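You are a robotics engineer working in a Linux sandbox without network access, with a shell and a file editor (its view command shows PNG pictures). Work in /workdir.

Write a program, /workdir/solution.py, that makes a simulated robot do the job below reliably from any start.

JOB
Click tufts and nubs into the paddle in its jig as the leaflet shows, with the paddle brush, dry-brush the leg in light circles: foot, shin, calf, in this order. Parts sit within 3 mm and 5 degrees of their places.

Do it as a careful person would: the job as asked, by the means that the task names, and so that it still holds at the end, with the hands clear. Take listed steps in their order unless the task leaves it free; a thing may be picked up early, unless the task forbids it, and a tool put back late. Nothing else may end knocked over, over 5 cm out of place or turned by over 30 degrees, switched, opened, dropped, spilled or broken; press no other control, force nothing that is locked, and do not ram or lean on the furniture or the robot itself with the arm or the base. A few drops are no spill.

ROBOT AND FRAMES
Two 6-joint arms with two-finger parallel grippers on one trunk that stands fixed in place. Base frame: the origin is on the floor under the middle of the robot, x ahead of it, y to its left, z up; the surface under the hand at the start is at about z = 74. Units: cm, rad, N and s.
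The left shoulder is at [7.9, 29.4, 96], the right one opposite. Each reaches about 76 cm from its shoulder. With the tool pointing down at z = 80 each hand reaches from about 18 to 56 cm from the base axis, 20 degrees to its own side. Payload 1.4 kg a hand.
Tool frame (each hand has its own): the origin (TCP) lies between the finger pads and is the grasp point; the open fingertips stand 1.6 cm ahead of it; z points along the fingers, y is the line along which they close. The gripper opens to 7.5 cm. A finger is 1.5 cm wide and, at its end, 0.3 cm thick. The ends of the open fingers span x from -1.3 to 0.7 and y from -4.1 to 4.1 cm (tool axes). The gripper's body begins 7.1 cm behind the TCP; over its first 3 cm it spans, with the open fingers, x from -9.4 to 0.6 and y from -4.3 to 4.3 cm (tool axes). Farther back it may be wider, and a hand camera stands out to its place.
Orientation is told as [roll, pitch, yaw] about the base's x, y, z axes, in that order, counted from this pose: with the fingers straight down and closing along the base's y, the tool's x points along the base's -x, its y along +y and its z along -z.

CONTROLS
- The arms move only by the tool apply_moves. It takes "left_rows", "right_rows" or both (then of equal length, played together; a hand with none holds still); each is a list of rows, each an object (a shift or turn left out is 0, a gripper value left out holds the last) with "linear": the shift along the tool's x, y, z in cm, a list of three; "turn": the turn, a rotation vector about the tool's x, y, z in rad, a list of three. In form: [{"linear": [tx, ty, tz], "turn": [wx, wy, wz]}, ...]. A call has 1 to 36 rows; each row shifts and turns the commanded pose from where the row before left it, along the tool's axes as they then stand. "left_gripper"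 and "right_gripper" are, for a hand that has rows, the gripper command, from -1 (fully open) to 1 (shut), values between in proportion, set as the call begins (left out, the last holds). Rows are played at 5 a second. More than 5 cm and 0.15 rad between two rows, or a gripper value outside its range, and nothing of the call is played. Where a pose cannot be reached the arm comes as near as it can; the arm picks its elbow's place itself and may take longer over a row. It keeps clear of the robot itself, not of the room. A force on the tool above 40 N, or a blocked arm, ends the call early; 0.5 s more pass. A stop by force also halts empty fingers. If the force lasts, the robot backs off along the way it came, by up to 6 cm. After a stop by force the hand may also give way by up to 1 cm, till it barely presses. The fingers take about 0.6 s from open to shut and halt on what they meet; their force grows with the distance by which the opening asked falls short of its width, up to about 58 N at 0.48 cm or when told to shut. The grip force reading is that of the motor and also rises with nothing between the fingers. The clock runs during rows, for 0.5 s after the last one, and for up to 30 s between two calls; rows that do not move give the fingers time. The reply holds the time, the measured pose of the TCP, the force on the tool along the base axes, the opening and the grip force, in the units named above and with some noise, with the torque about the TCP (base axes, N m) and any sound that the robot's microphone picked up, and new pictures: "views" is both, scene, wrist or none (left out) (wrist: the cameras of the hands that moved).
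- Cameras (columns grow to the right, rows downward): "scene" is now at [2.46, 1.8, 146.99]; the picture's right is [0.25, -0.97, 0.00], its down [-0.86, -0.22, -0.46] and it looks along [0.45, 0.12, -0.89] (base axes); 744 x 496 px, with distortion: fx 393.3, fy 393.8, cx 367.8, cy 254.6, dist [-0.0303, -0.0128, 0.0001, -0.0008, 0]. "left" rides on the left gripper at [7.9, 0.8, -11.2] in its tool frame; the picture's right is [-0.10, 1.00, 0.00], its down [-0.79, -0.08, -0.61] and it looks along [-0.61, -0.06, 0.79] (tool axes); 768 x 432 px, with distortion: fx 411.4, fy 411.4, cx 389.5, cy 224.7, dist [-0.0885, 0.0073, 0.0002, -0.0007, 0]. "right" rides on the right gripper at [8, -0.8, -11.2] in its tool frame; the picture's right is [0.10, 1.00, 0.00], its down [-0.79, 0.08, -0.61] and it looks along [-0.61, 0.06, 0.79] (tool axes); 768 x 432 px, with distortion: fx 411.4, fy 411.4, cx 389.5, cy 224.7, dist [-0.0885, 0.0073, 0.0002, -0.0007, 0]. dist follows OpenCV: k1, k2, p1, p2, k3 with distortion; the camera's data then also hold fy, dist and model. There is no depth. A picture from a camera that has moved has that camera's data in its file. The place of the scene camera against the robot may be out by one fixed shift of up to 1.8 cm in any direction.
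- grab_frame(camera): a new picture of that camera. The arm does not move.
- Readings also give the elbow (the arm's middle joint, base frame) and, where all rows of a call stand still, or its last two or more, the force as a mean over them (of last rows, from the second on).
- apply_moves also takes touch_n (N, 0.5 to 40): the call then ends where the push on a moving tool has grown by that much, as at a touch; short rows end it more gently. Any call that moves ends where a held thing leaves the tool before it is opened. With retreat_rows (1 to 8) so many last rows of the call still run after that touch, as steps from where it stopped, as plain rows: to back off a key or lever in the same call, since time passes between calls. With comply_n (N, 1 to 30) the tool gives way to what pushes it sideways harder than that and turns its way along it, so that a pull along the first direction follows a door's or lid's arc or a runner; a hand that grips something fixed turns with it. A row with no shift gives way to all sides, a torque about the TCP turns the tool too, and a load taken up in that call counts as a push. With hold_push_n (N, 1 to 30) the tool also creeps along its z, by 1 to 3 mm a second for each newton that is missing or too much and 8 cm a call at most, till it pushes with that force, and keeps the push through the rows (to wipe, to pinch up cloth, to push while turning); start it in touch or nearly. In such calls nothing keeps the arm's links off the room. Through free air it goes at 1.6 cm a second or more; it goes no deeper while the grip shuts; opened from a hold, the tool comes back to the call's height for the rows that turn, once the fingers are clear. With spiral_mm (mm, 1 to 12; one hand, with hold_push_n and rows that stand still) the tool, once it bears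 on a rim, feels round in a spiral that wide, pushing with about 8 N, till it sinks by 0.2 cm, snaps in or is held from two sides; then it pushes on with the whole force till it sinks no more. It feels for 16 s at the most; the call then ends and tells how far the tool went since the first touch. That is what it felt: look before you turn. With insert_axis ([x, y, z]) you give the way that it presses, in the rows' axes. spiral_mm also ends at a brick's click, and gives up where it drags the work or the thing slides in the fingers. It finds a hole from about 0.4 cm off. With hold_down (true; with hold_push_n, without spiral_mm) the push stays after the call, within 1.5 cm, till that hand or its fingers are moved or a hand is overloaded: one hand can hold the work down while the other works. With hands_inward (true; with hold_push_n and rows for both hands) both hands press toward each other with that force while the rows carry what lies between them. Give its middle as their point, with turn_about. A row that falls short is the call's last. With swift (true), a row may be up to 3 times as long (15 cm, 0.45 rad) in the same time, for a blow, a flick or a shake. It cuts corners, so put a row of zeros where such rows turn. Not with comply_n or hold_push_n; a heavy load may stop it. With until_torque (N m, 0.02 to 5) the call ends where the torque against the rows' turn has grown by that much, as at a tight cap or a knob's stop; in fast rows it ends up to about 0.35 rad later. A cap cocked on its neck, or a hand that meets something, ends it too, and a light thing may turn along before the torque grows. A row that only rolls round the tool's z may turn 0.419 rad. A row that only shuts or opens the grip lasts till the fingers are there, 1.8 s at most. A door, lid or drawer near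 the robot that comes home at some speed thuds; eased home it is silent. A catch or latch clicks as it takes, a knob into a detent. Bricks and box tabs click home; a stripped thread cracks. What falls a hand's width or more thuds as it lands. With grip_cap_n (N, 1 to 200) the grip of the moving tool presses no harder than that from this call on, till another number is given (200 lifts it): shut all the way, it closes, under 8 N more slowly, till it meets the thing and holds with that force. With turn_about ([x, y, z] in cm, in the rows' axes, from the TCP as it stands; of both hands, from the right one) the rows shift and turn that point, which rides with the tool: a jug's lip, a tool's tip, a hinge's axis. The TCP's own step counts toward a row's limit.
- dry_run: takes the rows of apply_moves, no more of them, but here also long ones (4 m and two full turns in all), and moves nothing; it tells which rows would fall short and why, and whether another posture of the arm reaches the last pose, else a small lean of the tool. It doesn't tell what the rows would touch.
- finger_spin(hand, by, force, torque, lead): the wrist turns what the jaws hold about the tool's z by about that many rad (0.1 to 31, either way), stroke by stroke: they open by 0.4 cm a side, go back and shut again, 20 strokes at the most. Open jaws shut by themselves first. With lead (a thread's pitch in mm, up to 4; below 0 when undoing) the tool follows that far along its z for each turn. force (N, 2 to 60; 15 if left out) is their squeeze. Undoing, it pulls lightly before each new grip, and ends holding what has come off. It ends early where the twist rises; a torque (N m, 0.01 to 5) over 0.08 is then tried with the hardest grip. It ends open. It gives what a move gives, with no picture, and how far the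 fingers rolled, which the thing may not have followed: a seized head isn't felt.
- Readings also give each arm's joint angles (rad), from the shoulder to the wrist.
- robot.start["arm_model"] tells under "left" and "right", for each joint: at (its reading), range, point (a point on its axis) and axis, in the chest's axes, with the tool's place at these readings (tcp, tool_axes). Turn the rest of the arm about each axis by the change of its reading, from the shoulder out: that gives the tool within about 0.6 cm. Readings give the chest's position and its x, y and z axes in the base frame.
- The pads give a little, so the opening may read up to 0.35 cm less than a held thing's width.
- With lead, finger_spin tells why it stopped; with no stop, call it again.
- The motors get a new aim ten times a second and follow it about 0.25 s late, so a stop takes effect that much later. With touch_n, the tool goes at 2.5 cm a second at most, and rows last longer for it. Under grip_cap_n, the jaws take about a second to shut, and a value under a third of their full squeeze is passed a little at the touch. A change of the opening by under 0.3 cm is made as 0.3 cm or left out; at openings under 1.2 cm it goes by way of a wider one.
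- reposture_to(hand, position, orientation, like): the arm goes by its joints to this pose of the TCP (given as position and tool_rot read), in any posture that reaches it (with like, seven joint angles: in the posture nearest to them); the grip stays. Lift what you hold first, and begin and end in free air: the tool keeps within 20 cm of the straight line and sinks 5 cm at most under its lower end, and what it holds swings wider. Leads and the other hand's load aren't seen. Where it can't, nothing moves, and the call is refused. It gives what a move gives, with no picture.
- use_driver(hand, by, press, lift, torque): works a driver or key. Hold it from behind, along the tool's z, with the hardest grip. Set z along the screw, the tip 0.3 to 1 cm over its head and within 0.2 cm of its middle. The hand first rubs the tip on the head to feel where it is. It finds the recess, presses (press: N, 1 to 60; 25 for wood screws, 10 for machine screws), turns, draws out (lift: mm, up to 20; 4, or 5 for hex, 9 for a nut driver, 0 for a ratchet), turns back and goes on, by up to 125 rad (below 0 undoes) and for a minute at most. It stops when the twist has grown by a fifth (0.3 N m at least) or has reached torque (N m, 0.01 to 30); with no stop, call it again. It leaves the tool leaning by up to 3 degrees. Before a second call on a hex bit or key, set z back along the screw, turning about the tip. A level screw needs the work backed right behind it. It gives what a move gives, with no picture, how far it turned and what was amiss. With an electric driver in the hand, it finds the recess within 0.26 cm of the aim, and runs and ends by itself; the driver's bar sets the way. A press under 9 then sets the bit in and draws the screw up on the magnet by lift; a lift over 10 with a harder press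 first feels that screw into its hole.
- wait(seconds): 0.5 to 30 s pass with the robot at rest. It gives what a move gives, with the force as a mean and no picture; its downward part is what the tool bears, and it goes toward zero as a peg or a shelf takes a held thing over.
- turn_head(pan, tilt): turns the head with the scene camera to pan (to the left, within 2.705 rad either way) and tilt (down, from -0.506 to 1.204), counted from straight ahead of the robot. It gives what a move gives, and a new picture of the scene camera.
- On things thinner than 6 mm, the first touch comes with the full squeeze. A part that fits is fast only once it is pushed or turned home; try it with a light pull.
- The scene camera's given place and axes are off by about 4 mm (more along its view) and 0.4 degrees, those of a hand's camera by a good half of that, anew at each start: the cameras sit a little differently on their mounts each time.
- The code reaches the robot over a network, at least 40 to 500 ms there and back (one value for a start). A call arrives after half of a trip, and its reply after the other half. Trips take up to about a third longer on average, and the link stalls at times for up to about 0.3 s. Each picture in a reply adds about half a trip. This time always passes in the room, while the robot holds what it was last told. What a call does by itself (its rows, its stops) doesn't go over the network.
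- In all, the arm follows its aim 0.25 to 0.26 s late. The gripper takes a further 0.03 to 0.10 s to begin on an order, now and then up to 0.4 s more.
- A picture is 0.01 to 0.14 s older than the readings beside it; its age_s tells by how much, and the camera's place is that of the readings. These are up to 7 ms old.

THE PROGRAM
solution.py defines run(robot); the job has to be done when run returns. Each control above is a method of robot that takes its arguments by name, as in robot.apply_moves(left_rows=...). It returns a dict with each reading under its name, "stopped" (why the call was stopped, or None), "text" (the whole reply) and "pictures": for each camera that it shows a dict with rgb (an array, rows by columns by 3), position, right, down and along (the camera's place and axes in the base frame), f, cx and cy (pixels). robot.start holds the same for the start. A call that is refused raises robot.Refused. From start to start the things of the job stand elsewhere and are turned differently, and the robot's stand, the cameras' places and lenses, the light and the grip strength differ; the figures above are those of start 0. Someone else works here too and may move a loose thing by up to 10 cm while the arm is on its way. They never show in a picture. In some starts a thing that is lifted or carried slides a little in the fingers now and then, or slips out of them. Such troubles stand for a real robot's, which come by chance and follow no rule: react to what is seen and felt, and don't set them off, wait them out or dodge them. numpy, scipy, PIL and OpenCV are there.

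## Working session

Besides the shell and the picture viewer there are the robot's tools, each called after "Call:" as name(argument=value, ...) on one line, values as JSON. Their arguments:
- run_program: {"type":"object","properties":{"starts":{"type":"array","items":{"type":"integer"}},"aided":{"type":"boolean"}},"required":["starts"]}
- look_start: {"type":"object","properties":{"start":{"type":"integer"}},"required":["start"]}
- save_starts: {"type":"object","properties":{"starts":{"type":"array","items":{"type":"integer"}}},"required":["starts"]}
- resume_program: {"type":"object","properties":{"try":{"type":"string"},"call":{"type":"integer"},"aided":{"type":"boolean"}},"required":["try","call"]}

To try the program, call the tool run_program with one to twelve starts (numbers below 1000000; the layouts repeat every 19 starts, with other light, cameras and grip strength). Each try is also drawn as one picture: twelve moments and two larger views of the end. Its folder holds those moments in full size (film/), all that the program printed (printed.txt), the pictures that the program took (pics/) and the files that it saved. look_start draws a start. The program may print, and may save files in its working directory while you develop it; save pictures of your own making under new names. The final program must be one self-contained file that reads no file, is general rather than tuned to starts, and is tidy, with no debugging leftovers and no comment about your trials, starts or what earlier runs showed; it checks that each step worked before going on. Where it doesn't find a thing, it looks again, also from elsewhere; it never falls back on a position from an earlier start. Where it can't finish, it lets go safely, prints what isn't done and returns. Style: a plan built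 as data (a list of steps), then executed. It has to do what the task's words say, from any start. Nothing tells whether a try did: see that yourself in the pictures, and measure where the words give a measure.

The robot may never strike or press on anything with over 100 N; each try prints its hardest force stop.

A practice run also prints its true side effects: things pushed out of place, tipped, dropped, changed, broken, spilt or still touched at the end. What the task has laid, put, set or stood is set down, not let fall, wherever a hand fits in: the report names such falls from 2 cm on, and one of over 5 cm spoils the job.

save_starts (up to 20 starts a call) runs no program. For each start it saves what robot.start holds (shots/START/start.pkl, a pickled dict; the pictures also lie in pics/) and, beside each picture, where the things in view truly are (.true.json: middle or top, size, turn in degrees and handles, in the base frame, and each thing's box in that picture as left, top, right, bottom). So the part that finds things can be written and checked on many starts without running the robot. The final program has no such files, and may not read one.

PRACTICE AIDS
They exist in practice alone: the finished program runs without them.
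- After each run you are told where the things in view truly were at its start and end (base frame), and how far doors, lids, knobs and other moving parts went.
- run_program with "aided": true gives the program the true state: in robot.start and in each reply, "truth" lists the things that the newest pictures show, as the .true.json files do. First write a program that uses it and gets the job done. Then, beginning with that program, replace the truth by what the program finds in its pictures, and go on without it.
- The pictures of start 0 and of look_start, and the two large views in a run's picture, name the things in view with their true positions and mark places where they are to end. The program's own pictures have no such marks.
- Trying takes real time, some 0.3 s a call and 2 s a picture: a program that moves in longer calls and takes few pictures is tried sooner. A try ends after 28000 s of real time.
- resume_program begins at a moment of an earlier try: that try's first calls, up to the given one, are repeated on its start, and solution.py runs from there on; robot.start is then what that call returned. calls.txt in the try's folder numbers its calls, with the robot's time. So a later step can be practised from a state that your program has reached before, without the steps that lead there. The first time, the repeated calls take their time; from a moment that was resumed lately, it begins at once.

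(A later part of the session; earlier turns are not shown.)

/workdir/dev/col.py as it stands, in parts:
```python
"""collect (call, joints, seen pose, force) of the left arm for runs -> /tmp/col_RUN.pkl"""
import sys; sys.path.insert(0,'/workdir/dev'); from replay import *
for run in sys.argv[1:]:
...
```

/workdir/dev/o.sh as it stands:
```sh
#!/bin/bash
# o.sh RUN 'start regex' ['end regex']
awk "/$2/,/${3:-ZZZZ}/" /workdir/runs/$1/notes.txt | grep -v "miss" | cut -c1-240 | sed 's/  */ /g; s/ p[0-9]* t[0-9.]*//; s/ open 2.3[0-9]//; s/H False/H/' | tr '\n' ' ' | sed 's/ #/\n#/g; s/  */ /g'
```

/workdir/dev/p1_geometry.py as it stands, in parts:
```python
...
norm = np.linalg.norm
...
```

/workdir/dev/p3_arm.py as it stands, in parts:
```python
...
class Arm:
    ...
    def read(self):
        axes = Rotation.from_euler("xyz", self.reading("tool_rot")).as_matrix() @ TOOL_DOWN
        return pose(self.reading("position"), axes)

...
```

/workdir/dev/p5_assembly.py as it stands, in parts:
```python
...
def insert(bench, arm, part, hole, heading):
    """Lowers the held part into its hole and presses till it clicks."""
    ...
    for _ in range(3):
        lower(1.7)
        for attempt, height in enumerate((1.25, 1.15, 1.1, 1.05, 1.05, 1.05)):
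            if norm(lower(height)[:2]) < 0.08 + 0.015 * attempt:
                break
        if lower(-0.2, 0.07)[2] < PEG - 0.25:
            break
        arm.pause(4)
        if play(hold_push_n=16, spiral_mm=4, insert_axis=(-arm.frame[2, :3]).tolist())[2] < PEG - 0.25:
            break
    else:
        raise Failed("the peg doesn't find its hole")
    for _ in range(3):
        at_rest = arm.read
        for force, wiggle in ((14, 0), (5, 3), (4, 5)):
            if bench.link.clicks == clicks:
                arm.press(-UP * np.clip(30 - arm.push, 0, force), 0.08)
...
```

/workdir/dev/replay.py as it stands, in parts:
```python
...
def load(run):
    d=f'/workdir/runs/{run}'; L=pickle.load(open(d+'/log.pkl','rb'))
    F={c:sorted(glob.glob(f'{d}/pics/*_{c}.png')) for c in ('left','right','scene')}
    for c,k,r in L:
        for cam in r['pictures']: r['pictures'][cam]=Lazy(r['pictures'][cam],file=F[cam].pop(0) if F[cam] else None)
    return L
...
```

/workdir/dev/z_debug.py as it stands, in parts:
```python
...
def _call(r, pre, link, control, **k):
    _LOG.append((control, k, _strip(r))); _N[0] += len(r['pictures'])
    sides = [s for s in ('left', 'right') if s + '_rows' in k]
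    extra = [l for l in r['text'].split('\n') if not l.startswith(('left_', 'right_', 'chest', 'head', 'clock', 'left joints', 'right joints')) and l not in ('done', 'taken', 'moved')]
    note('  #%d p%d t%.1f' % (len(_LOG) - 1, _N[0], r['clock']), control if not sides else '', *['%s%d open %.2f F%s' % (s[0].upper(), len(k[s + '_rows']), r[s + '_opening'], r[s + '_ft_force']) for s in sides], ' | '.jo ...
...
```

```bash
cd /workdir && dev/o.sh 016_start111 'second right hole' 'second left hole' | sed 's/fix \[[^]]*\] \[[^]]*\]//g' | cut -c1-230; cat > /tmp/a.py <<'EOF'
import sys; sys.path.insert(0,'/workdir/dev'); from replay import *
import re,collections
C=collections.Counter()
for d in sorted(glob.glob('/workdir/runs/01[56]_*')+glob.glob('/workdir/runs/009_*')):
    L=pickle.load(open(d+'/log.pkl','rb'))
    for i,(c,k,r) in enumerate(L):
        ex=[l for l in r['text'].split('\n') if not l.startswith(('left_', 'right_', 'chest', 'head', 'clock', 'left joints', 'right joints'))]
        C[re.sub(r'-?[\d.]+','#',' | '.join(ex))]+=1
        if 'hold_push_n' in k: print(d[-8:],i,ex)
for k,v in C.items(): print(v,k[:300])
print(r.keys())
EOF
python3 /tmp/a.py
```

```text
== click a pale part into the second right hole PICK left pale [-6.80 -22.50 75.90] [-0.63 0.37 1.00 0.10] 
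#125 L12 open 3.63 F[0.3, -0.6, 1.2]  tip [-7.17 -21.89 80.67] sup 0.82 part pale 0.83 [-0.00 0.00 0.00 0.00 0.00 0.00] paddle [0.47 -0.02 0.91] 
#126 L5 open 3.63 F[-5.2, 4.0, 0.8]  tip [-6.54 -22.35 78.15] sup 0.82 
#127 L2 open 3.63 F[4.3, -2.6, 0.1]  tip [-6.62 -22.49 78.12] sup 0.83 
#128 L2 open 1.63 F[-4.1, 3.6, 0.0]  tip [-6.59 -22.57 78.22] sup 0.8 part pale 0.69 [0.08 0.00 0.00 1.23 -0.07 -0.00] paddle [0.47 -0.02 0.91] INSERT second right 0.02 
#129 L18 open 1.63 F[-0.2, 0.2, 1.6]  tip [1.75 -2.63 83.81] sup 0.83  tip [1.75 -2.62 83.82] sup 0.83 part pale 0.86 [0.02 0.04 0.03 -0.09 0.07 0.05] paddle [0.47 -0.01 0.88] 
#130 L5 open 1.63 F[-2.8, 0.6, 1.4]  tip [1.91 -2.58 80.94] sup 0.83  tip [1.91 -2.57 80.94] sup 0.83 part pale 0.58 [0.02 0.02 0.02 0.25 -0.01 -0.01] paddle [0.47 -0.01 0.97] 
#131 L2 open 1.63 F[-6.8, 1.4, 0.4]  tip [2.41 -2.69 81.26] sup 0.8  tip [2.41 -2.69 81.26] sup 0.8 part pale 0.77 [0.01 -0.01 0.01 -0.32 0.00 -0.00] paddle [0.47 -0.01 1.02] 
#132 L2 open 1.63 F[7.0, -2.1, 0.3]  tip [1.50 -2.46 80.51] sup 0.84  tip [1.50 -2.46 80.51] sup 0.84 part pale 0.64 [-0.01 0.02 -0.02 0.23 0.00 -0.01] paddle [0.48 -0.01 0.92] 
#133 L3 open 1.63 F[-7.7, 2.1, 0.0]  tip [1.82 -2.51 81.15] sup 0.84  tip [1.81 -2.51 81.15] sup 0.84 part pale 0.58 [0.01 0.01 0.01 0.30 -0.00 -0.03] paddle [0.48 -0.01 0.96] 
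#134 L7 open 1.63 F[-4.1, 1.1, 15.2]  tip [1.41 -2.37 80.50] sup 0.84  tip [1.42 -2.37 80.50] sup 0.84 part pale 0.59 [-0.01 0.00 -0.01 0.13 0.00 -0.02] paddle [0.49 -0.01 0.93] 
#135 L4 open 1.63 F[4.7, -1.1, 9.6] the left tool went since the first touch: [0.01, -0.02, -0.03]  tip [1.54 -2.37 80.52] sup 0.83  tip [1.57 -2.37 80.52] sup 0.83 part pale 0.53 [-0.00 -0.01 -0.01 0.03 0.00 -0.01] paddle [0.52 -
#136 L6 open 1.63 F[-7.8, 1.8, 0.6]  tip [0.56 -2.05 80.63] sup 0.67  tip [0.17 -2.29 80.59] sup 0.87 part pale 0.54 [0.01 -0.02 0.01 -0.45 -0.00 -0.00] paddle [-0.37 -0.22 -4.89] 
#137 L6 open 1.63 F[4.9, -1.5, -0.6]  tip [0.50 -2.75 80.72] sup 0.87  tip [0.49 -2.76 80.72] sup 0.88 part pale 0.65 [0.00 -0.01 0.00 -0.14 -0.00 -0.02] paddle [-0.38 -0.24 -5.00] 
#138 L3 open 1.63 F[-3.5, 1.7, 0.5]  tip [0.87 -2.89 81.18] sup 0.87  tip [0.84 -2.89 81.18] sup 0.87 part pale 0.72 [-0.00 -0.02 -0.00 -0.37 0.01 -0.00] paddle [-0.41 -0.24 -4.90] 
#139 L6 open 1.63 F[2.6, -0.8, 0.7]  tip [0.84 -2.82 79.92] sup 0.85  tip [0.85 -2.82 79.92] sup 0.85 part pale 0.63 [0.01 0.01 0.01 0.23 0.00 -0.02] paddle [-0.39 -0.25 -5.21] 
#140 L8 open 1.63 F[-4.4, 0.7, 16.1] heard: snap  tip [0.84 -2.84 79.74] sup 0.82  tip [0.85 -2.84 79.74] sup 0.83 part pale 0.6 [0.00 0.01 0.00 0.18 0.00 -0.02] paddle [-0.38 -0.25 -5.20] 
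#141 L2 open 1.63 F[12.1, -1.5, -4.7] 
#142 L1 open 2.11 F[5.7, -1.4, -0.9] 
#143 L7 open 2.11 F[1.3, -0.2, -2.3]  tip [-1.11 -2.70 84.87] sup 0.78  tip [-1.25 -2.60 84.88] sup 0.85 INSERTED True == click a pale part into the second left hole 
_start21 134 ['the left tool went since the first touch: [0.36, -0.1, -0.74]', 'heard: snap', 'stopped in row 4 (left hand): it sank and bears again, or is held from two sides; the commanded pose is now the measured one']
_start34 32 ['the left tool went since the first touch: [0.02, -0.05, -0.03]']
_start35 70 ['the left tool went since the first touch: [-0.09, 0.38, -0.78]', 'heard: snap', 'stopped in row 4 (left hand): it sank and bears again, or is held from two sides; the commanded pose is now the measured one']
_start35 133 ['the left tool went since the first touch: [-0.2, 0.08, -0.66]', 'stopped in row 4 (left hand): it sank and bears again, or is held from two sides; the commanded pose is now the measured one']
start104 144 ['the right tool went since the first touch: [-0.04, -0.03, -0.52]', 'heard: snap', 'stopped in row 4 (right hand): it sank and bears again, or is held from two sides; the commanded pose is now the measured one']
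start105 147 ['the right tool went since the first touch: [0.04, -0.03, -0.07]']
start105 188 ['the right tool went since the first touch: [0.03, 0.0, -0.04]']
start110 64 ['the left tool went since the first touch: [-0.11, -0.3, -0.76]', 'heard: snap', 'stopped in row 4 (left hand): it sank and bears again, or is held from two sides; the commanded pose is now the measured one']
start111 135 ['the left tool went since the first touch: [0.01, -0.02, -0.03]']
start111 157 ['the left tool went since the first touch: [0.02, 0.02, -0.11]']
3293 
188 heard: snap
3 the left tool went since the first touch: [#, #, #] | heard: snap | stopped in row # (left hand): it sank and bears again, or is held from two sides; the commanded pose is now the measured one
3 the left tool went since the first touch: [#, #, #]
1 the left tool went since the first touch: [#, #, #] | stopped in row # (left hand): it sank and bears again, or is held from two sides; the commanded pose is now the measured one
3 taken
3 heard: pop
2 heard: thud
1 heard: thud | stopped in row # (left hand): the held thing left the tool; the commanded pose is now the measured one
1 the right tool went since the first touch: [#, #, #] | heard: snap | stopped in row # (right hand): it sank and bears again, or is held from two sides; the commanded pose is now the measured one
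2 the right tool went since the first touch: [#, #, #]
1 right hand out of reach, approached as far as the arm can: row # (row #: the arm would meet the robot's body; short by # cm and # rad)
2 stopped in row # (left hand): the held thing left the tool; the commanded pose is now the measured one
5 stops so far: #, the hardest at # N | stopped in row # (left hand): the force on the tool passed its limit at # N (the readings are from after the stop); the commanded pose is now the measured one
4 stops so far: #, the hardest at # N
dict_keys(['stopped', 'text', 'clock', 'left_position', 'left_tool_rot', 'left_ft_force', 'left_torque', 'left_opening', 'left_gripper_force', 'left_joint angles', 'left_elbow', 'right_position', 'right_tool_rot', 'right_ft_force', 'right_torque', 'right_opening', 'right_gripper_force', 'right_joint angles', 'right_elbow', 'chest position', 'chest axes', 'head pan, tilt', 'pictures', 'arm_model', "left joints allow a turn about the tool's z of", "right joints allow a turn about the tool's z of", 'left_mean force', 'right_mean force', 'heard', 'the left tool went since the first touch'])
```

```bash
cd /workdir && cat > dev/ins.py <<'EOF'
"""per insertion: tilt, elbow, drift in the last descent"""
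import sys,re,glob,pickle,numpy as np
R=[]
for d in sorted(sum([glob.glob(f'/workdir/runs/{a}_*') for a in sys.argv[1:]],[])):
    t=open(d+'/notes.txt').read(); L=pickle.load(open(d+'/log.pkl','rb'))
    for S in t.split('== click')[1:]:
        S=S.split('\n==')[0]
        if 'INSERT ' not in S: continue
        a,b=S.split('INSERT ',1); side=re.search(r'PICK (\w+)',a)[1]; tilt=float(re.search(r'PICK.*\] \[(\S+) (\S+)',a)[2])
        C=[]
        for c in b.split('\n  #')[1:]:
            m=re.findall(r'miss \[(.*?)\]',c); n=int(c.split()[0])
            if m: C.append((n,-np.array(m[0].split(),float),L[n][2][side+'_ft_force'][2],L[n][2][side+'_joint angles'][3],len(L[n][1][side+'_rows']),L[n][2][side+'_joint angles'][0]))
        for k in range(3,len(C)):
            if C[k][4]>=5 and C[k][1][2]<0.9:
                R.append((d[-3:],side[0],tilt,C[k][3],k-2,*C[k-1][1][:2],*C[k][1],C[k][2])); break
A=np.array([r[2:] for r in R]); dr=A[:,5:7]-A[:,3:5]
for lo,hi in ((0,.75),(.75,.85),(.85,1),(1,1.2),(1.2,1.5),(1.5,3)):
    for tl,th in ((0,.35),(.35,.5),(.5,1)):
        m=(A[:,1]>=lo)&(A[:,1]<hi)&(A[:,0]>=tl)&(A[:,0]<th)
        if m.any(): print('q3',lo,hi,'tilt',tl,'n',m.sum(),'aims %.1f'%A[m,2].mean(),'drift',dr[m].mean(0).round(2),dr[m].std(0).round(2),'miss',(A[m,7]>.45).sum())
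for r in R:
    if r[9]>.45: print(r)
EOF
python3 dev/ins.py 009 016 | sed 's/np.float64(\([^)]*\))/\1/g'
```

```text
q3 0 0.75 tilt 0 n 1 aims 3.0 drift [-0.02  0.04] [0. 0.] miss 0
q3 0 0.75 tilt 0.35 n 6 aims 4.0 drift [-0.04 -0.01] [0.17 0.06] miss 0
q3 0 0.75 tilt 0.5 n 2 aims 4.5 drift [0.02 0.08] [0.04 0.02] miss 0
q3 0.75 0.85 tilt 0 n 5 aims 3.2 drift [-0.06  0.04] [0.12 0.07] miss 1
q3 0.75 0.85 tilt 0.35 n 5 aims 3.4 drift [ 0.05 -0.03] [0.14 0.09] miss 1
q3 0.75 0.85 tilt 0.5 n 5 aims 4.6 drift [-0.07 -0.02] [0.11 0.07] miss 0
q3 0.85 1 tilt 0 n 7 aims 2.6 drift [0.01 0.02] [0.06 0.04] miss 1
q3 0.85 1 tilt 0.35 n 8 aims 3.9 drift [-0.03  0.01] [0.19 0.07] miss 2
q3 0.85 1 tilt 0.5 n 12 aims 4.2 drift [-0.03 -0.03] [0.18 0.1 ] miss 0
q3 1 1.2 tilt 0 n 12 aims 2.7 drift [-0.06  0.03] [0.08 0.06] miss 1
q3 1 1.2 tilt 0.35 n 5 aims 2.2 drift [-0.   -0.06] [0.02 0.06] miss 0
q3 1 1.2 tilt 0.5 n 6 aims 3.2 drift [ 0.05 -0.  ] [0.21 0.08] miss 1
q3 1.2 1.5 tilt 0 n 48 aims 2.0 drift [-0.01  0.01] [0.06 0.05] miss 0
q3 1.2 1.5 tilt 0.35 n 3 aims 1.7 drift [0.03 0.02] [0.04 0.02] miss 0
q3 1.2 1.5 tilt 0.5 n 3 aims 1.7 drift [0.03 0.  ] [0.02 0.05] miss 0
q3 1.5 3 tilt 0 n 52 aims 1.7 drift [-0.    0.01] [0.07 0.05] miss 1
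q3 1.5 3 tilt 0.35 n 10 aims 1.6 drift [0.01 0.03] [0.09 0.04] miss 0
q3 1.5 3 tilt 0.5 n 4 aims 1.8 drift [0.02 0.01] [0.13 0.03] miss 1
('t21', 'l', 0.34, 0.841, 2, -0.09, -0.01, -0.31, 0.1, 0.6, 11.3)
('t34', 'l', 0.34, 1.67, 3, 0.05, -0.01, 0.03, 0.02, 0.46, 3.5)
('t35', 'l', 0.61, 1.073, 1, 0.03, -0.0, 0.41, -0.04, 0.57, 11.0)
('t35', 'l', 0.73, 1.635, 2, -0.01, -0.05, 0.23, 0.01, 0.73, 15.0)
('104', 'r', 0.43, 0.766, 5, -0.07, -0.09, -0.04, -0.03, 0.77, 10.3)
('105', 'r', 0.43, 0.918, 5, -0.06, -0.05, 0.01, -0.01, 0.46, 1.3)
('110', 'l', 0.28, 1.126, 2, 0.03, 0.07, -0.22, 0.17, 0.66, 13.6)
('111', 'l', 0.37, 0.909, 3, -0.08, 0.01, -0.51, 0.16, 0.72, 15.2)
('111', 'l', 0.28, 0.878, 1, 1.82, -0.83, 1.84, -0.79, 0.82, 4.8)
```

```bash
cd /workdir
grep -c "heard: pop" runs/009*/notes.txt; cat > /tmp/a.py <<'EOF'
import sys; sys.path.insert(0,'/workdir/dev'); from replay import *
np.set_printoptions(precision=2,suppress=True,linewidth=200)
n=0
for d in sorted(glob.glob('/workdir/runs/016_*')+glob.glob('/workdir/runs/009_*')):
    L=pickle.load(open(d+'/log.pkl','rb')); k=0
    for i,(c,kw,r) in enumerate(L):
        if 'snap' in r['text'] and 'left_rows' in kw:
            k+=1; pop='pop' in L[i+1][2]['text']+L[i+2][2]['text']
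            if pop or (k==5 and '016' in d) or (d.endswith('100') and k<5):
                print(d[-3:],k,i,'POP' if pop else '   ',*['F%s M%s dq%s|'%(np.round(L[j][2]['left_ft_force']).astype(int),np.array(L[j][2]['left_torque']),np.round(1000*(np.array(L[j][2]['left_joint angles'])-L[i-1][2]['left_joint angles']))[[0,1,3,4,5,6]].astype(int)) for j in (i,i+1,i+2)])
        elif 'pop' in r['text']: print(d[-3:],i,r['heard'])
EOF
python3 /tmp/a.py | sed 's/  */ /g'; grep -h "  part " runs/016*/notes.txt | awk '{gsub(/[\[\]]/,""); if (($4*$4+$5*$5+$6*$6)>0.04 || $3<0.45) print}' | cut -c1-70 | head -60
```

```text
runs/009_start21/notes.txt:0
runs/009_start29/notes.txt:0
runs/009_start31/notes.txt:0
runs/009_start34/notes.txt:0
runs/009_start35/notes.txt:0
runs/009_start36/notes.txt:0
100 1 21 F[-2 1 26] M[0. 0. 0.03] dq[ 0 9 0 -1 2 0]| F[-3 1 -1] M[ 0.04 -0.1 0.01] dq[-2 0 0 -1 2 0]| F[ 0 0 -1] M[ 0. -0.04 0. ] dq[-4 0 -1 -1 2 0]|
100 2 33 F[-1 0 11] M[0.03 0.15 0.04] dq[ -1 21 18 -35 -2 0]| F[1 0 4] M[ 0.07 0.02 -0.02] dq[ 2 20 18 -35 -2 1]| F[-3 1 0] M[ 0. -0.06 0. ] dq[ 0 20 16 -35 -4 1]|
100 3 45 F[-3 -1 23] M[ 0.07 -0.02 -0.01] dq[ 0 3 7 -9 2 0]| F[0 1 0] M[ 0.01 -0.13 0. ] dq[ 4 0 2 -4 2 0]| F[-2 1 0] M[ 0.01 -0.03 0.01] dq[ 2 0 0 -2 0 0]|
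100 4 56 F[-1 -1 24] M[0.03 0.05 0.03] dq[ -1 1 12 -16 -4 -1]| F[-6 1 -1] M[-0.05 -0.12 -0.03] dq[ 4 0 -3 -2 -4 0]| F[1 0 0] M[-0.02 0. -0.01] dq[ 0 0 -2 0 -5 0]|
100 5 67 POP F[-1 -4 23] M[ 0.44 -0.11 0.05] dq[ 0 2 12 -12 0 -2]| F[-5 2 0] M[ 0.01 -0.07 -0.02] dq[ 3 -2 0 2 -2 2]| F[-3 1 0] M[-0.01 -0.02 -0.01] dq[ 5 -2 7 0 -2 2]|
100 68 pop
101 5 71 POP F[-1 -2 28] M[ 0.48 -0.1 0.16] dq[ 1 -2 12 -8 2 0]| F[ 3 -3 3] M[ 0.13 -0.08 -0.01] dq[ 0 -11 2 -3 -2 2]| F[-2 1 0] M[ 0.02 -0.02 0.03] dq[ 1 -11 -2 -3 -5 2]|
101 72 pop
102 5 73 F[-4 1 18] M[ 0.08 0.07 -0.03] dq[ -2 16 -12 9 1 0]| F[ 4 -2 2] M[0.16 0.04 0. ] dq[ 0 2 -7 4 1 0]| F[ 4 -1 0] M[ 0.03 -0.03 -0.02] dq[ 4 2 -5 4 1 0]|
103 5 64 F[-4 0 21] M[ 0.05 -0.19 0.05] dq[ 2 7 4 -5 1 0]| F[2 0 2] M[ 0.14 0.03 -0.01] dq[ 2 -5 14 -12 0 0]| F[-2 0 0] M[ 0. -0.07 0.02] dq[ -1 -5 13 -12 -2 0]|
104 5 65 F[-4 0 22] M[ 0.23 -0.36 0.07] dq[-2 7 2 -4 2 0]| F[-2 1 1] M[-0.02 -0.16 0. ] dq[ 0 2 -3 2 2 0]| F[ 2 -1 1] M[ 0.02 0.03 -0.01] dq[ 0 2 -1 0 2 0]|
105 5 96 F[-3 0 19] M[ 0.1 -0.01 -0.01] dq[ 1 7 17 -21 0 -3]| F[ 7 -2 0] M[ 0.04 -0.03 -0.03] dq[ 5 -3 16 -17 2 -3]| F[ 5 -1 -2] M[ 0. -0.06 -0.03] dq[ 5 -3 10 -14 2 -1]|
107 5 68 F[-2 -3 28] M[ 0.28 -0.32 0.15] dq[ 0 11 -10 12 0 0]| F[ 3 -3 2] M[ 0.19 -0.07 0.07] dq[ 0 7 -31 22 -6 0]| F[-6 1 0] M[ 0.01 -0.03 0.03] dq[ -2 9 -38 26 -13 0]|
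108 5 68 POP F[-1 -2 26] M[ 0.39 -0.16 0.08] dq[0 5 4 2 4 4]| F[-5 2 0] M[ 0. -0.06 0.02] dq[-2 -4 -9 5 -2 4]| F[-1 1 0] M[ 0.01 0.01 -0.02] dq[ 2 -6 -5 2 -5 4]|
108 69 pop
109 5 62 F[-3 0 22] M[ 0.08 -0.01 0.03] dq[ 4 2 11 -13 1 0]| F[-5 2 -1] M[-0.03 -0.07 -0.01] dq[ 2 4 -7 3 1 0]| F[-2 1 1] M[ 0. -0.02 0.01] dq[ 0 4 -7 3 1 0]|
110 5 64 F[ 4 -2 6] M[0.13 0.16 0.03] dq[ 21 -29 82 -82 23 2]| F[ 4 -1 6] M[0.23 0.28 0. ] dq[ 21 -29 82 -82 23 2]| F[-2 1 0] M[ 0.02 0.04 -0.05] dq[ 21 -29 90 -88 23 3]|
111 5 81 F[-5 -2 24] M[ 0. -0.15 0.1 ] dq[ 0 8 9 -16 9 -7]| F[ 1 -3 3] M[ 0.08 -0.17 0.01] dq[ 0 1 0 -9 11 -5]| F[-5 1 0] M[ 0.02 -0.05 -0.02] dq[ 0 1 0 -9 9 -5]|
      part nub 0.43 0.01 0.01 0.01 -0.05 0.03 -0.10 paddle 0.01 -0.02 
      part nub 0.43 0.02 0.01 0.02 -0.10 0.04 0.13 paddle 0.02 -0.01 0
      part nub 0.44 0.20 -0.03 0.18 -0.46 0.01 0.05 paddle 0.07 0.01 -
      part nub 0.44 -0.01 0.00 -0.00 0.53 -0.57 -0.00 paddle 0.08 0.01
      part nub 0.37 0.15 -0.03 0.14 -0.16 -0.02 -0.01 paddle 0.07 0.04
      part nub 0.31 0.20 -0.06 0.19 -0.21 -0.02 0.04 paddle 0.09 0.05 
      part dark 0.49 0.11 -0.11 0.14 -0.10 -0.01 -0.02 paddle 0.17 0.1
      part pale 0.39 0.01 0.03 0.01 0.28 0.02 -0.02 paddle 0.23 0.18 -
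      part pale 0.41 0.00 0.03 0.00 0.10 0.01 -0.03 paddle 0.23 0.17 -
      part pale 0.44 -0.01 -0.01 -0.01 -0.26 0.05 0.02 paddle 0.27 0.1
      part nub 0.33 0.01 0.01 0.01 0.31 -0.08 -0.02 paddle 0.01 -0.03 
      part nub 0.35 0.02 0.01 0.01 0.26 -0.08 -0.04 paddle 0.02 -0.04 
      part nub 0.55 0.14 -0.03 0.14 -0.45 0.01 0.02 paddle 0.13 -0.05 
      part nub 0.53 0.17 -0.02 0.16 -0.46 0.02 0.04 paddle 0.24 -0.06 
      part nub 0.41 0.05 0.02 0.04 0.38 -0.07 0.08 paddle 0.25 -0.05 -
      part pale 0.43 -0.02 -0.04 -0.01 -0.62 0.18 -0.03 paddle 0.59 -0
      part pale 0.43 -0.02 -0.04 -0.01 -0.67 0.19 -0.03 paddle 0.59 -0
      part nub 0.38 0.01 0.00 0.01 -0.24 0.07 0.02 paddle 0.01 -0.02 -
      part nub 0.37 0.01 0.00 0.01 -0.04 0.01 0.03 paddle 0.03 -0.03 -
      part nub 0.53 0.16 -0.03 0.14 -0.24 -0.02 0.02 paddle 0.12 -0.01
      part nub 0.4 -0.01 0.01 -0.01 -0.30 0.07 -0.04 paddle 0.15 -0.01
      part nub 0.41 0.15 -0.04 0.14 -0.42 -0.01 0.05 paddle 0.13 -0.01
      part nub 0.37 0.20 -0.05 0.19 -0.65 0.01 0.02 paddle 0.13 -0.01 
      part dark 0.88 0.19 -0.17 0.01 3.25 2.63 0.00 paddle 0.50 -0.04 
      part pale 0.35 -0.03 0.00 -0.02 -0.07 0.01 0.01 paddle 0.34 0.05
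      part pale 0.38 -0.04 -0.03 -0.03 -0.61 0.10 0.03 paddle 0.35 0.0
      part pale 0.41 0.10 0.01 0.09 -0.43 -0.17 0.08 paddle 0.31 0.10 
      part pale 0.72 0.15 -0.15 0.01 3.27 3.49 0.00 paddle 0.33 0.11 0
      part pale 0.44 -0.01 -0.04 -0.01 -0.70 0.13 -0.07 paddle 0.22 0.
      part nub 0.36 0.03 -0.01 0.03 0.24 -0.03 0.04 paddle -0.01 -0.02
      part nub 0.37 0.02 0.01 0.02 0.16 -0.00 0.02 paddle -0.01 -0.02 
      part nub 0.42 0.01 -0.01 -0.00 -0.60 -0.95 0.00 paddle 0.07 -0.0
      part nub 0.36 0.01 -0.03 0.02 0.27 -0.02 -0.05 paddle 0.11 -0.02
      part nub 0.39 0.15 -0.05 0.15 -0.89 0.03 0.03 paddle 0.12 -0.05 
      part nub 0.38 0.20 -0.04 0.19 -0.52 -0.01 0.00 paddle 0.13 -0.06
      part nub 0.43 0.01 -0.02 -0.00 -0.18 -1.14 -0.00 paddle 0.25 -0.
      part nub 0.35 0.00 -0.00 0.00 -0.73 0.08 0.05 paddle 0.24 -0.07 
      part nub 0.41 0.17 -0.07 0.16 -0.26 -0.03 -0.01 paddle 0.24 -0.0
      part nub 0.33 0.20 -0.11 0.19 -0.60 -0.01 -0.03 paddle 0.24 -0.0
      part dark 0.38 0.11 -0.06 0.11 -0.04 -0.05 0.01 paddle 0.34 -0.1
      part nub 0.41 0.00 -0.01 0.01 -0.14 0.07 -0.03 paddle 0.02 -0.04
      part nub 0.4 0.00 -0.01 0.01 -0.13 0.05 -0.02 paddle 0.02 -0.04 
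      part nub 0.47 0.16 -0.04 0.16 -0.49 0.02 -0.02 paddle 0.13 0.00 
      part nub 0.47 0.17 -0.06 0.16 -0.36 -0.02 -0.04 paddle 0.14 0.01
      part nub 0.4 0.21 -0.07 0.20 -0.16 -0.04 -0.04 paddle 0.15 0.00 
      part dark 0.41 -0.02 0.02 -0.02 0.07 -0.09 -0.02 paddle 0.22 0.0
      part pale 0.42 -0.03 -0.05 -0.01 -0.50 0.18 -0.07 paddle 0.31 0.
      part pale 0.25 -0.04 -0.08 -0.01 -1.01 0.28 -0.07 paddle 0.29 0.
      part pale 0.27 0.03 0.37 -0.07 3.37 -0.92 0.19 paddle 0.31 0.03 
      part nub 0.33 0.06 -0.02 0.12 0.55 -0.28 0.00 paddle 0.21 -0.11 
      part nub 0.38 0.01 0.01 0.02 0.08 -0.02 -0.01 paddle 0.28 -0.14 
      part nub 0.44 0.01 0.00 0.01 -0.43 -0.23 0.04 paddle 0.46 -0.05 
      part nub 0.42 0.01 0.01 0.02 -0.02 -0.01 0.04 paddle 0.49 -0.03 
      part pale 0.44 -0.00 -0.01 -0.00 -0.29 -0.02 -0.04 paddle -0.58 
      part nub 0.44 0.00 0.00 0.00 0.96 1.23 -0.00 paddle 0.02 -0.03 -
      part nub 0.38 0.04 -0.01 0.04 0.02 -0.03 -0.04 paddle 0.04 -0.02
      part nub 0.35 0.18 -0.08 0.21 -0.18 -0.02 -0.06 paddle 0.09 -0.0
      part nub 0.37 0.22 -0.08 0.25 -0.66 0.02 -0.10 paddle 0.12 -0.01
      part nub 0.36 -0.00 0.03 -0.00 0.08 0.02 -0.01 paddle 0.16 -0.00
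      part nub 0.39 0.17 -0.05 0.15 -0.04 -0.04 -0.03 paddle 0.17 -0.0
```

```bash
cd /workdir && grep -n "heard" runs/016_start101/notes.txt | cut -c1-90 | sed -n 4,8p; python3 dev/replay.py 3 1.6 230,80,560,350 016_start100:65,66,67 016_start108:67,68,71
```

```text
215:  #57 p50 t112.7  L7 open 1.62 F[-4.6, 0.9, 22.5] heard: snap
272:  #71 p62 t141.5  L10 open 1.58 F[-1.0, -1.8, 27.7] heard: snap
277:  #72 p62 t142.9  L3 open 1.58 F[3.2, -3.4, 2.7] heard: pop
278:  #73 p62 t144.6  L1 open 2.11 F[-2.1, 0.9, 0.1] heard: snap
344:  #88 p77 t173.9  L6 open 1.62 F[-0.1, 0.0, 20.3] heard: snap
```

View /workdir/v/a.png

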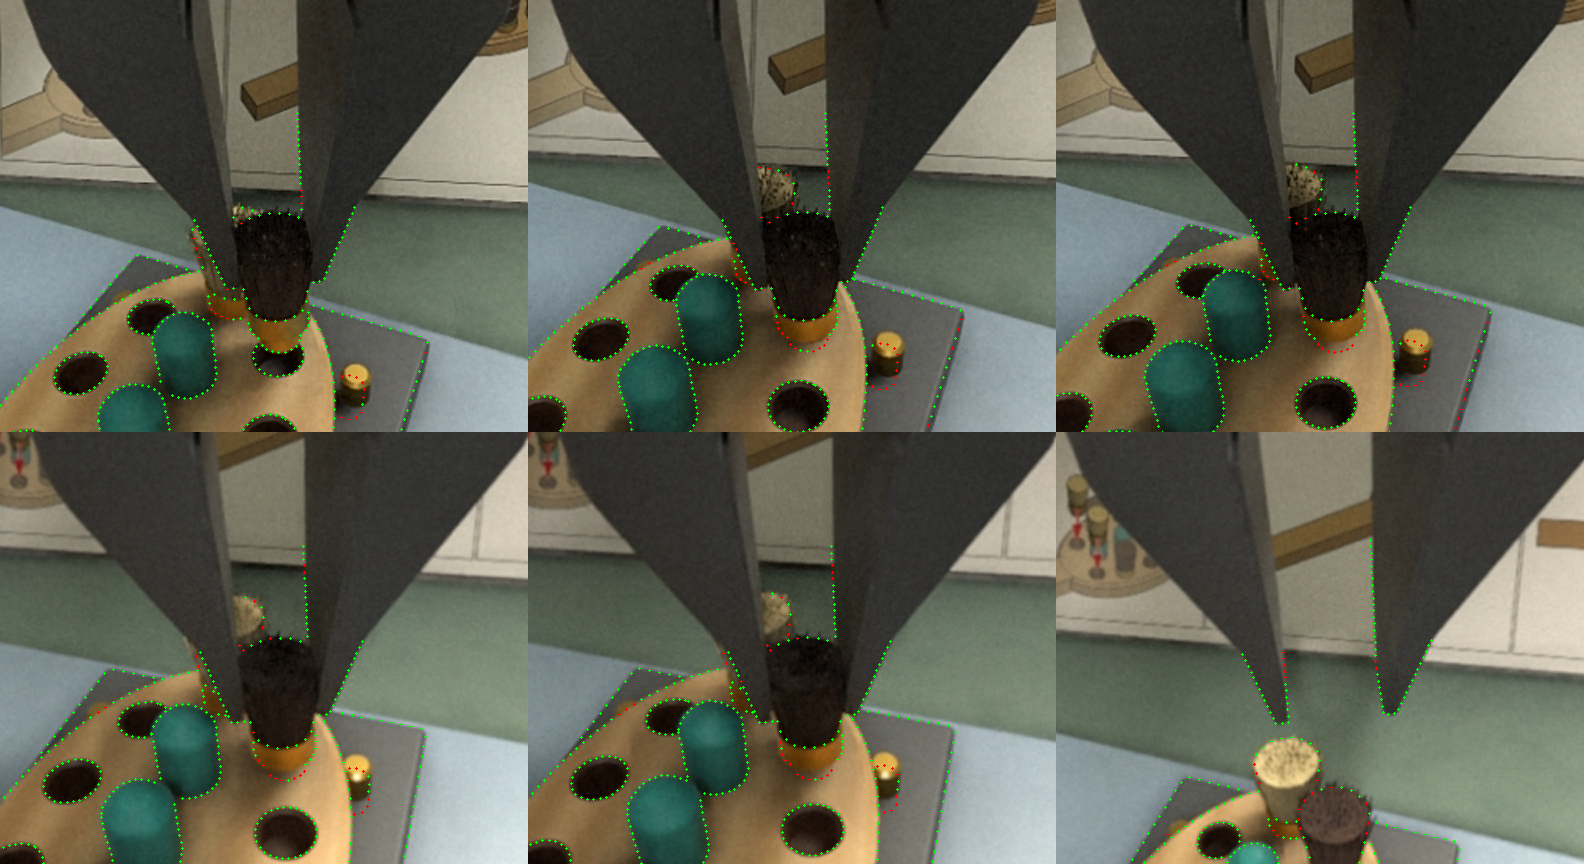

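```bash
cd /workdir && cat > /tmp/a.py <<'EOF'
import re,glob,numpy as np
for d in sorted(glob.glob('/workdir/runs/016_*')):
    t=open(d+'/notes.txt').read(); o=[]
    for S in t.split('INSERT ')[1:]:
        m=re.search(r'part (\w+) (\S+) \[(.*?)\]',S)
        if m:
            v=np.array(m[3].split(),float); o.append('%s%.0f%s'%(m[1][0],float(m[2])*100,'(%.2f,%.0f#%s)'%(np.linalg.norm(v[:3]),np.linalg.norm(v[3:]),re.search(r'#(\d+)',S)[1]) if np.linalg.norm(v[:3])>.09 or float(m[2])<.5 else ''))
    print(d[-3:],*o)
EOF
python3 /tmp/a.py; grep -h "BRUSH" runs/016*/notes.txt | awk '{printf "%s %s; ", $2,$3} NR%12==0{print ""}' | head -12; ls runs/016_start106/film; python3 - <<'EOF'
from PIL import Image
import glob
ims=[]
for r,box in (('106',(300,170,600,370)),('109',(280,170,580,370)),('102',(260,150,560,350))):
    f=sorted(glob.glob(f'/workdir/runs/016_start{r}/film/*'))
    im=Image.open([x for x in f if 'end' not in x][-1]); print(im.size); ims.append(im.crop(box).resize((600,400),Image.BICUBIC))
o=Image.new('RGB',(1800,400)); [o.paste(im,(600*i,0)) for i,im in enumerate(ims)]; o.save('/workdir/v/a.png')
EOF
```

```text
100 n53 n56 n49(0.03,1#41) p84 d93 d82 d92 d73 p78 p70 p58 p63
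101 n54 n63 n48(0.02,0#38) p84 d92 d92 d95 d81 p81 p63 p75 p77
102 n52 n65 n40(0.02,0#41) p77 d85 d82 d90 d63 p75 p83 p67 p63
103 n54 n36(0.04,0#24) n35(0.00,1#35) p76 d94 d95 d91 d74 p79 p79 p58 p75
104 n55 n70 n45(0.02,0#37) p80 d85 d90 d94 d71 p82 p61 p56 p64
105 n72 n62 n47(0.04,0#45) p86 d93 d80 d69 d85 p69 p79 p70 p71
106
107 n52 n38(0.06,0#26) n36(0.03,0#38) p85 d85 d83 d99 d84 p80 p60 p79 p62
108 n51 n46(0.02,0#22) n46(0.02,0#35) p83 d90 d93 d89 d79 p81 p72 p72 p68
109 n57 n40(0.01,0#24) n42(0.02,0#35) p82 d93 d90 d98 d69 p82
110 n52 n43(0.01,1#24) n45(0.05,1#36) p86 d86 d79 d94 d68
111 n54 n41(0.02,0#31) n44(0.04,0#45) p80 d99 d75 d94 d69 p86 p51
True 0.96; True 0.99; True 0.72; False 0.37; False 0.29; False 0.23; True 0.85; True 0.8; True 0.92; True 0.89; True 0.96; True 0.97; 
True 0.83; True 0.97; True 0.99; True 0.77; False 0.31; True 0.86; True 0.82; True 0.84; True 0.87; True 0.8; True 0.95; True 0.96; 
True 0.82; True 0.95; True 0.95; True 0.99; True 0.85; False 0.37; True 0.89; True 0.85; True 0.88; True 0.91; True 0.91; True 0.97; 
True 0.95; True 0.84; True 0.97; True 0.99; True 0.84; False 0.34; False 0.33; True 0.92; True 0.82; True 0.91; True 0.92; True 0.93; 
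True 0.96; True 0.97; True 0.82; True 0.96; True 0.99; True 0.86; False 0.47; True 0.8; True 0.79; True 0.85; True 0.85; True 0.95; 
True 0.96; True 0.85; True 0.96; True 0.99; True 0.78; False 0.25; False 0.35; True 0.83; True 0.78; True 0.86; True 0.86; True 0.95; 
True 0.95; True 0.79; True 0.97; True 0.95; True 0.68; False 0.34; True 0.82; True 0.76; True 0.8; True 0.79; True 0.84; True 0.95; 
True 0.96; True 0.81; 00_0s.png
01_0s.png
02_6s.png
03_6s.png
04_11s.png
05_11s.png
06_17s.png
07_17s.png
08_23s.png
09_23s.png
10_28s.png
11_28s.png
(640, 400)
(640, 400)
(640, 400)
```

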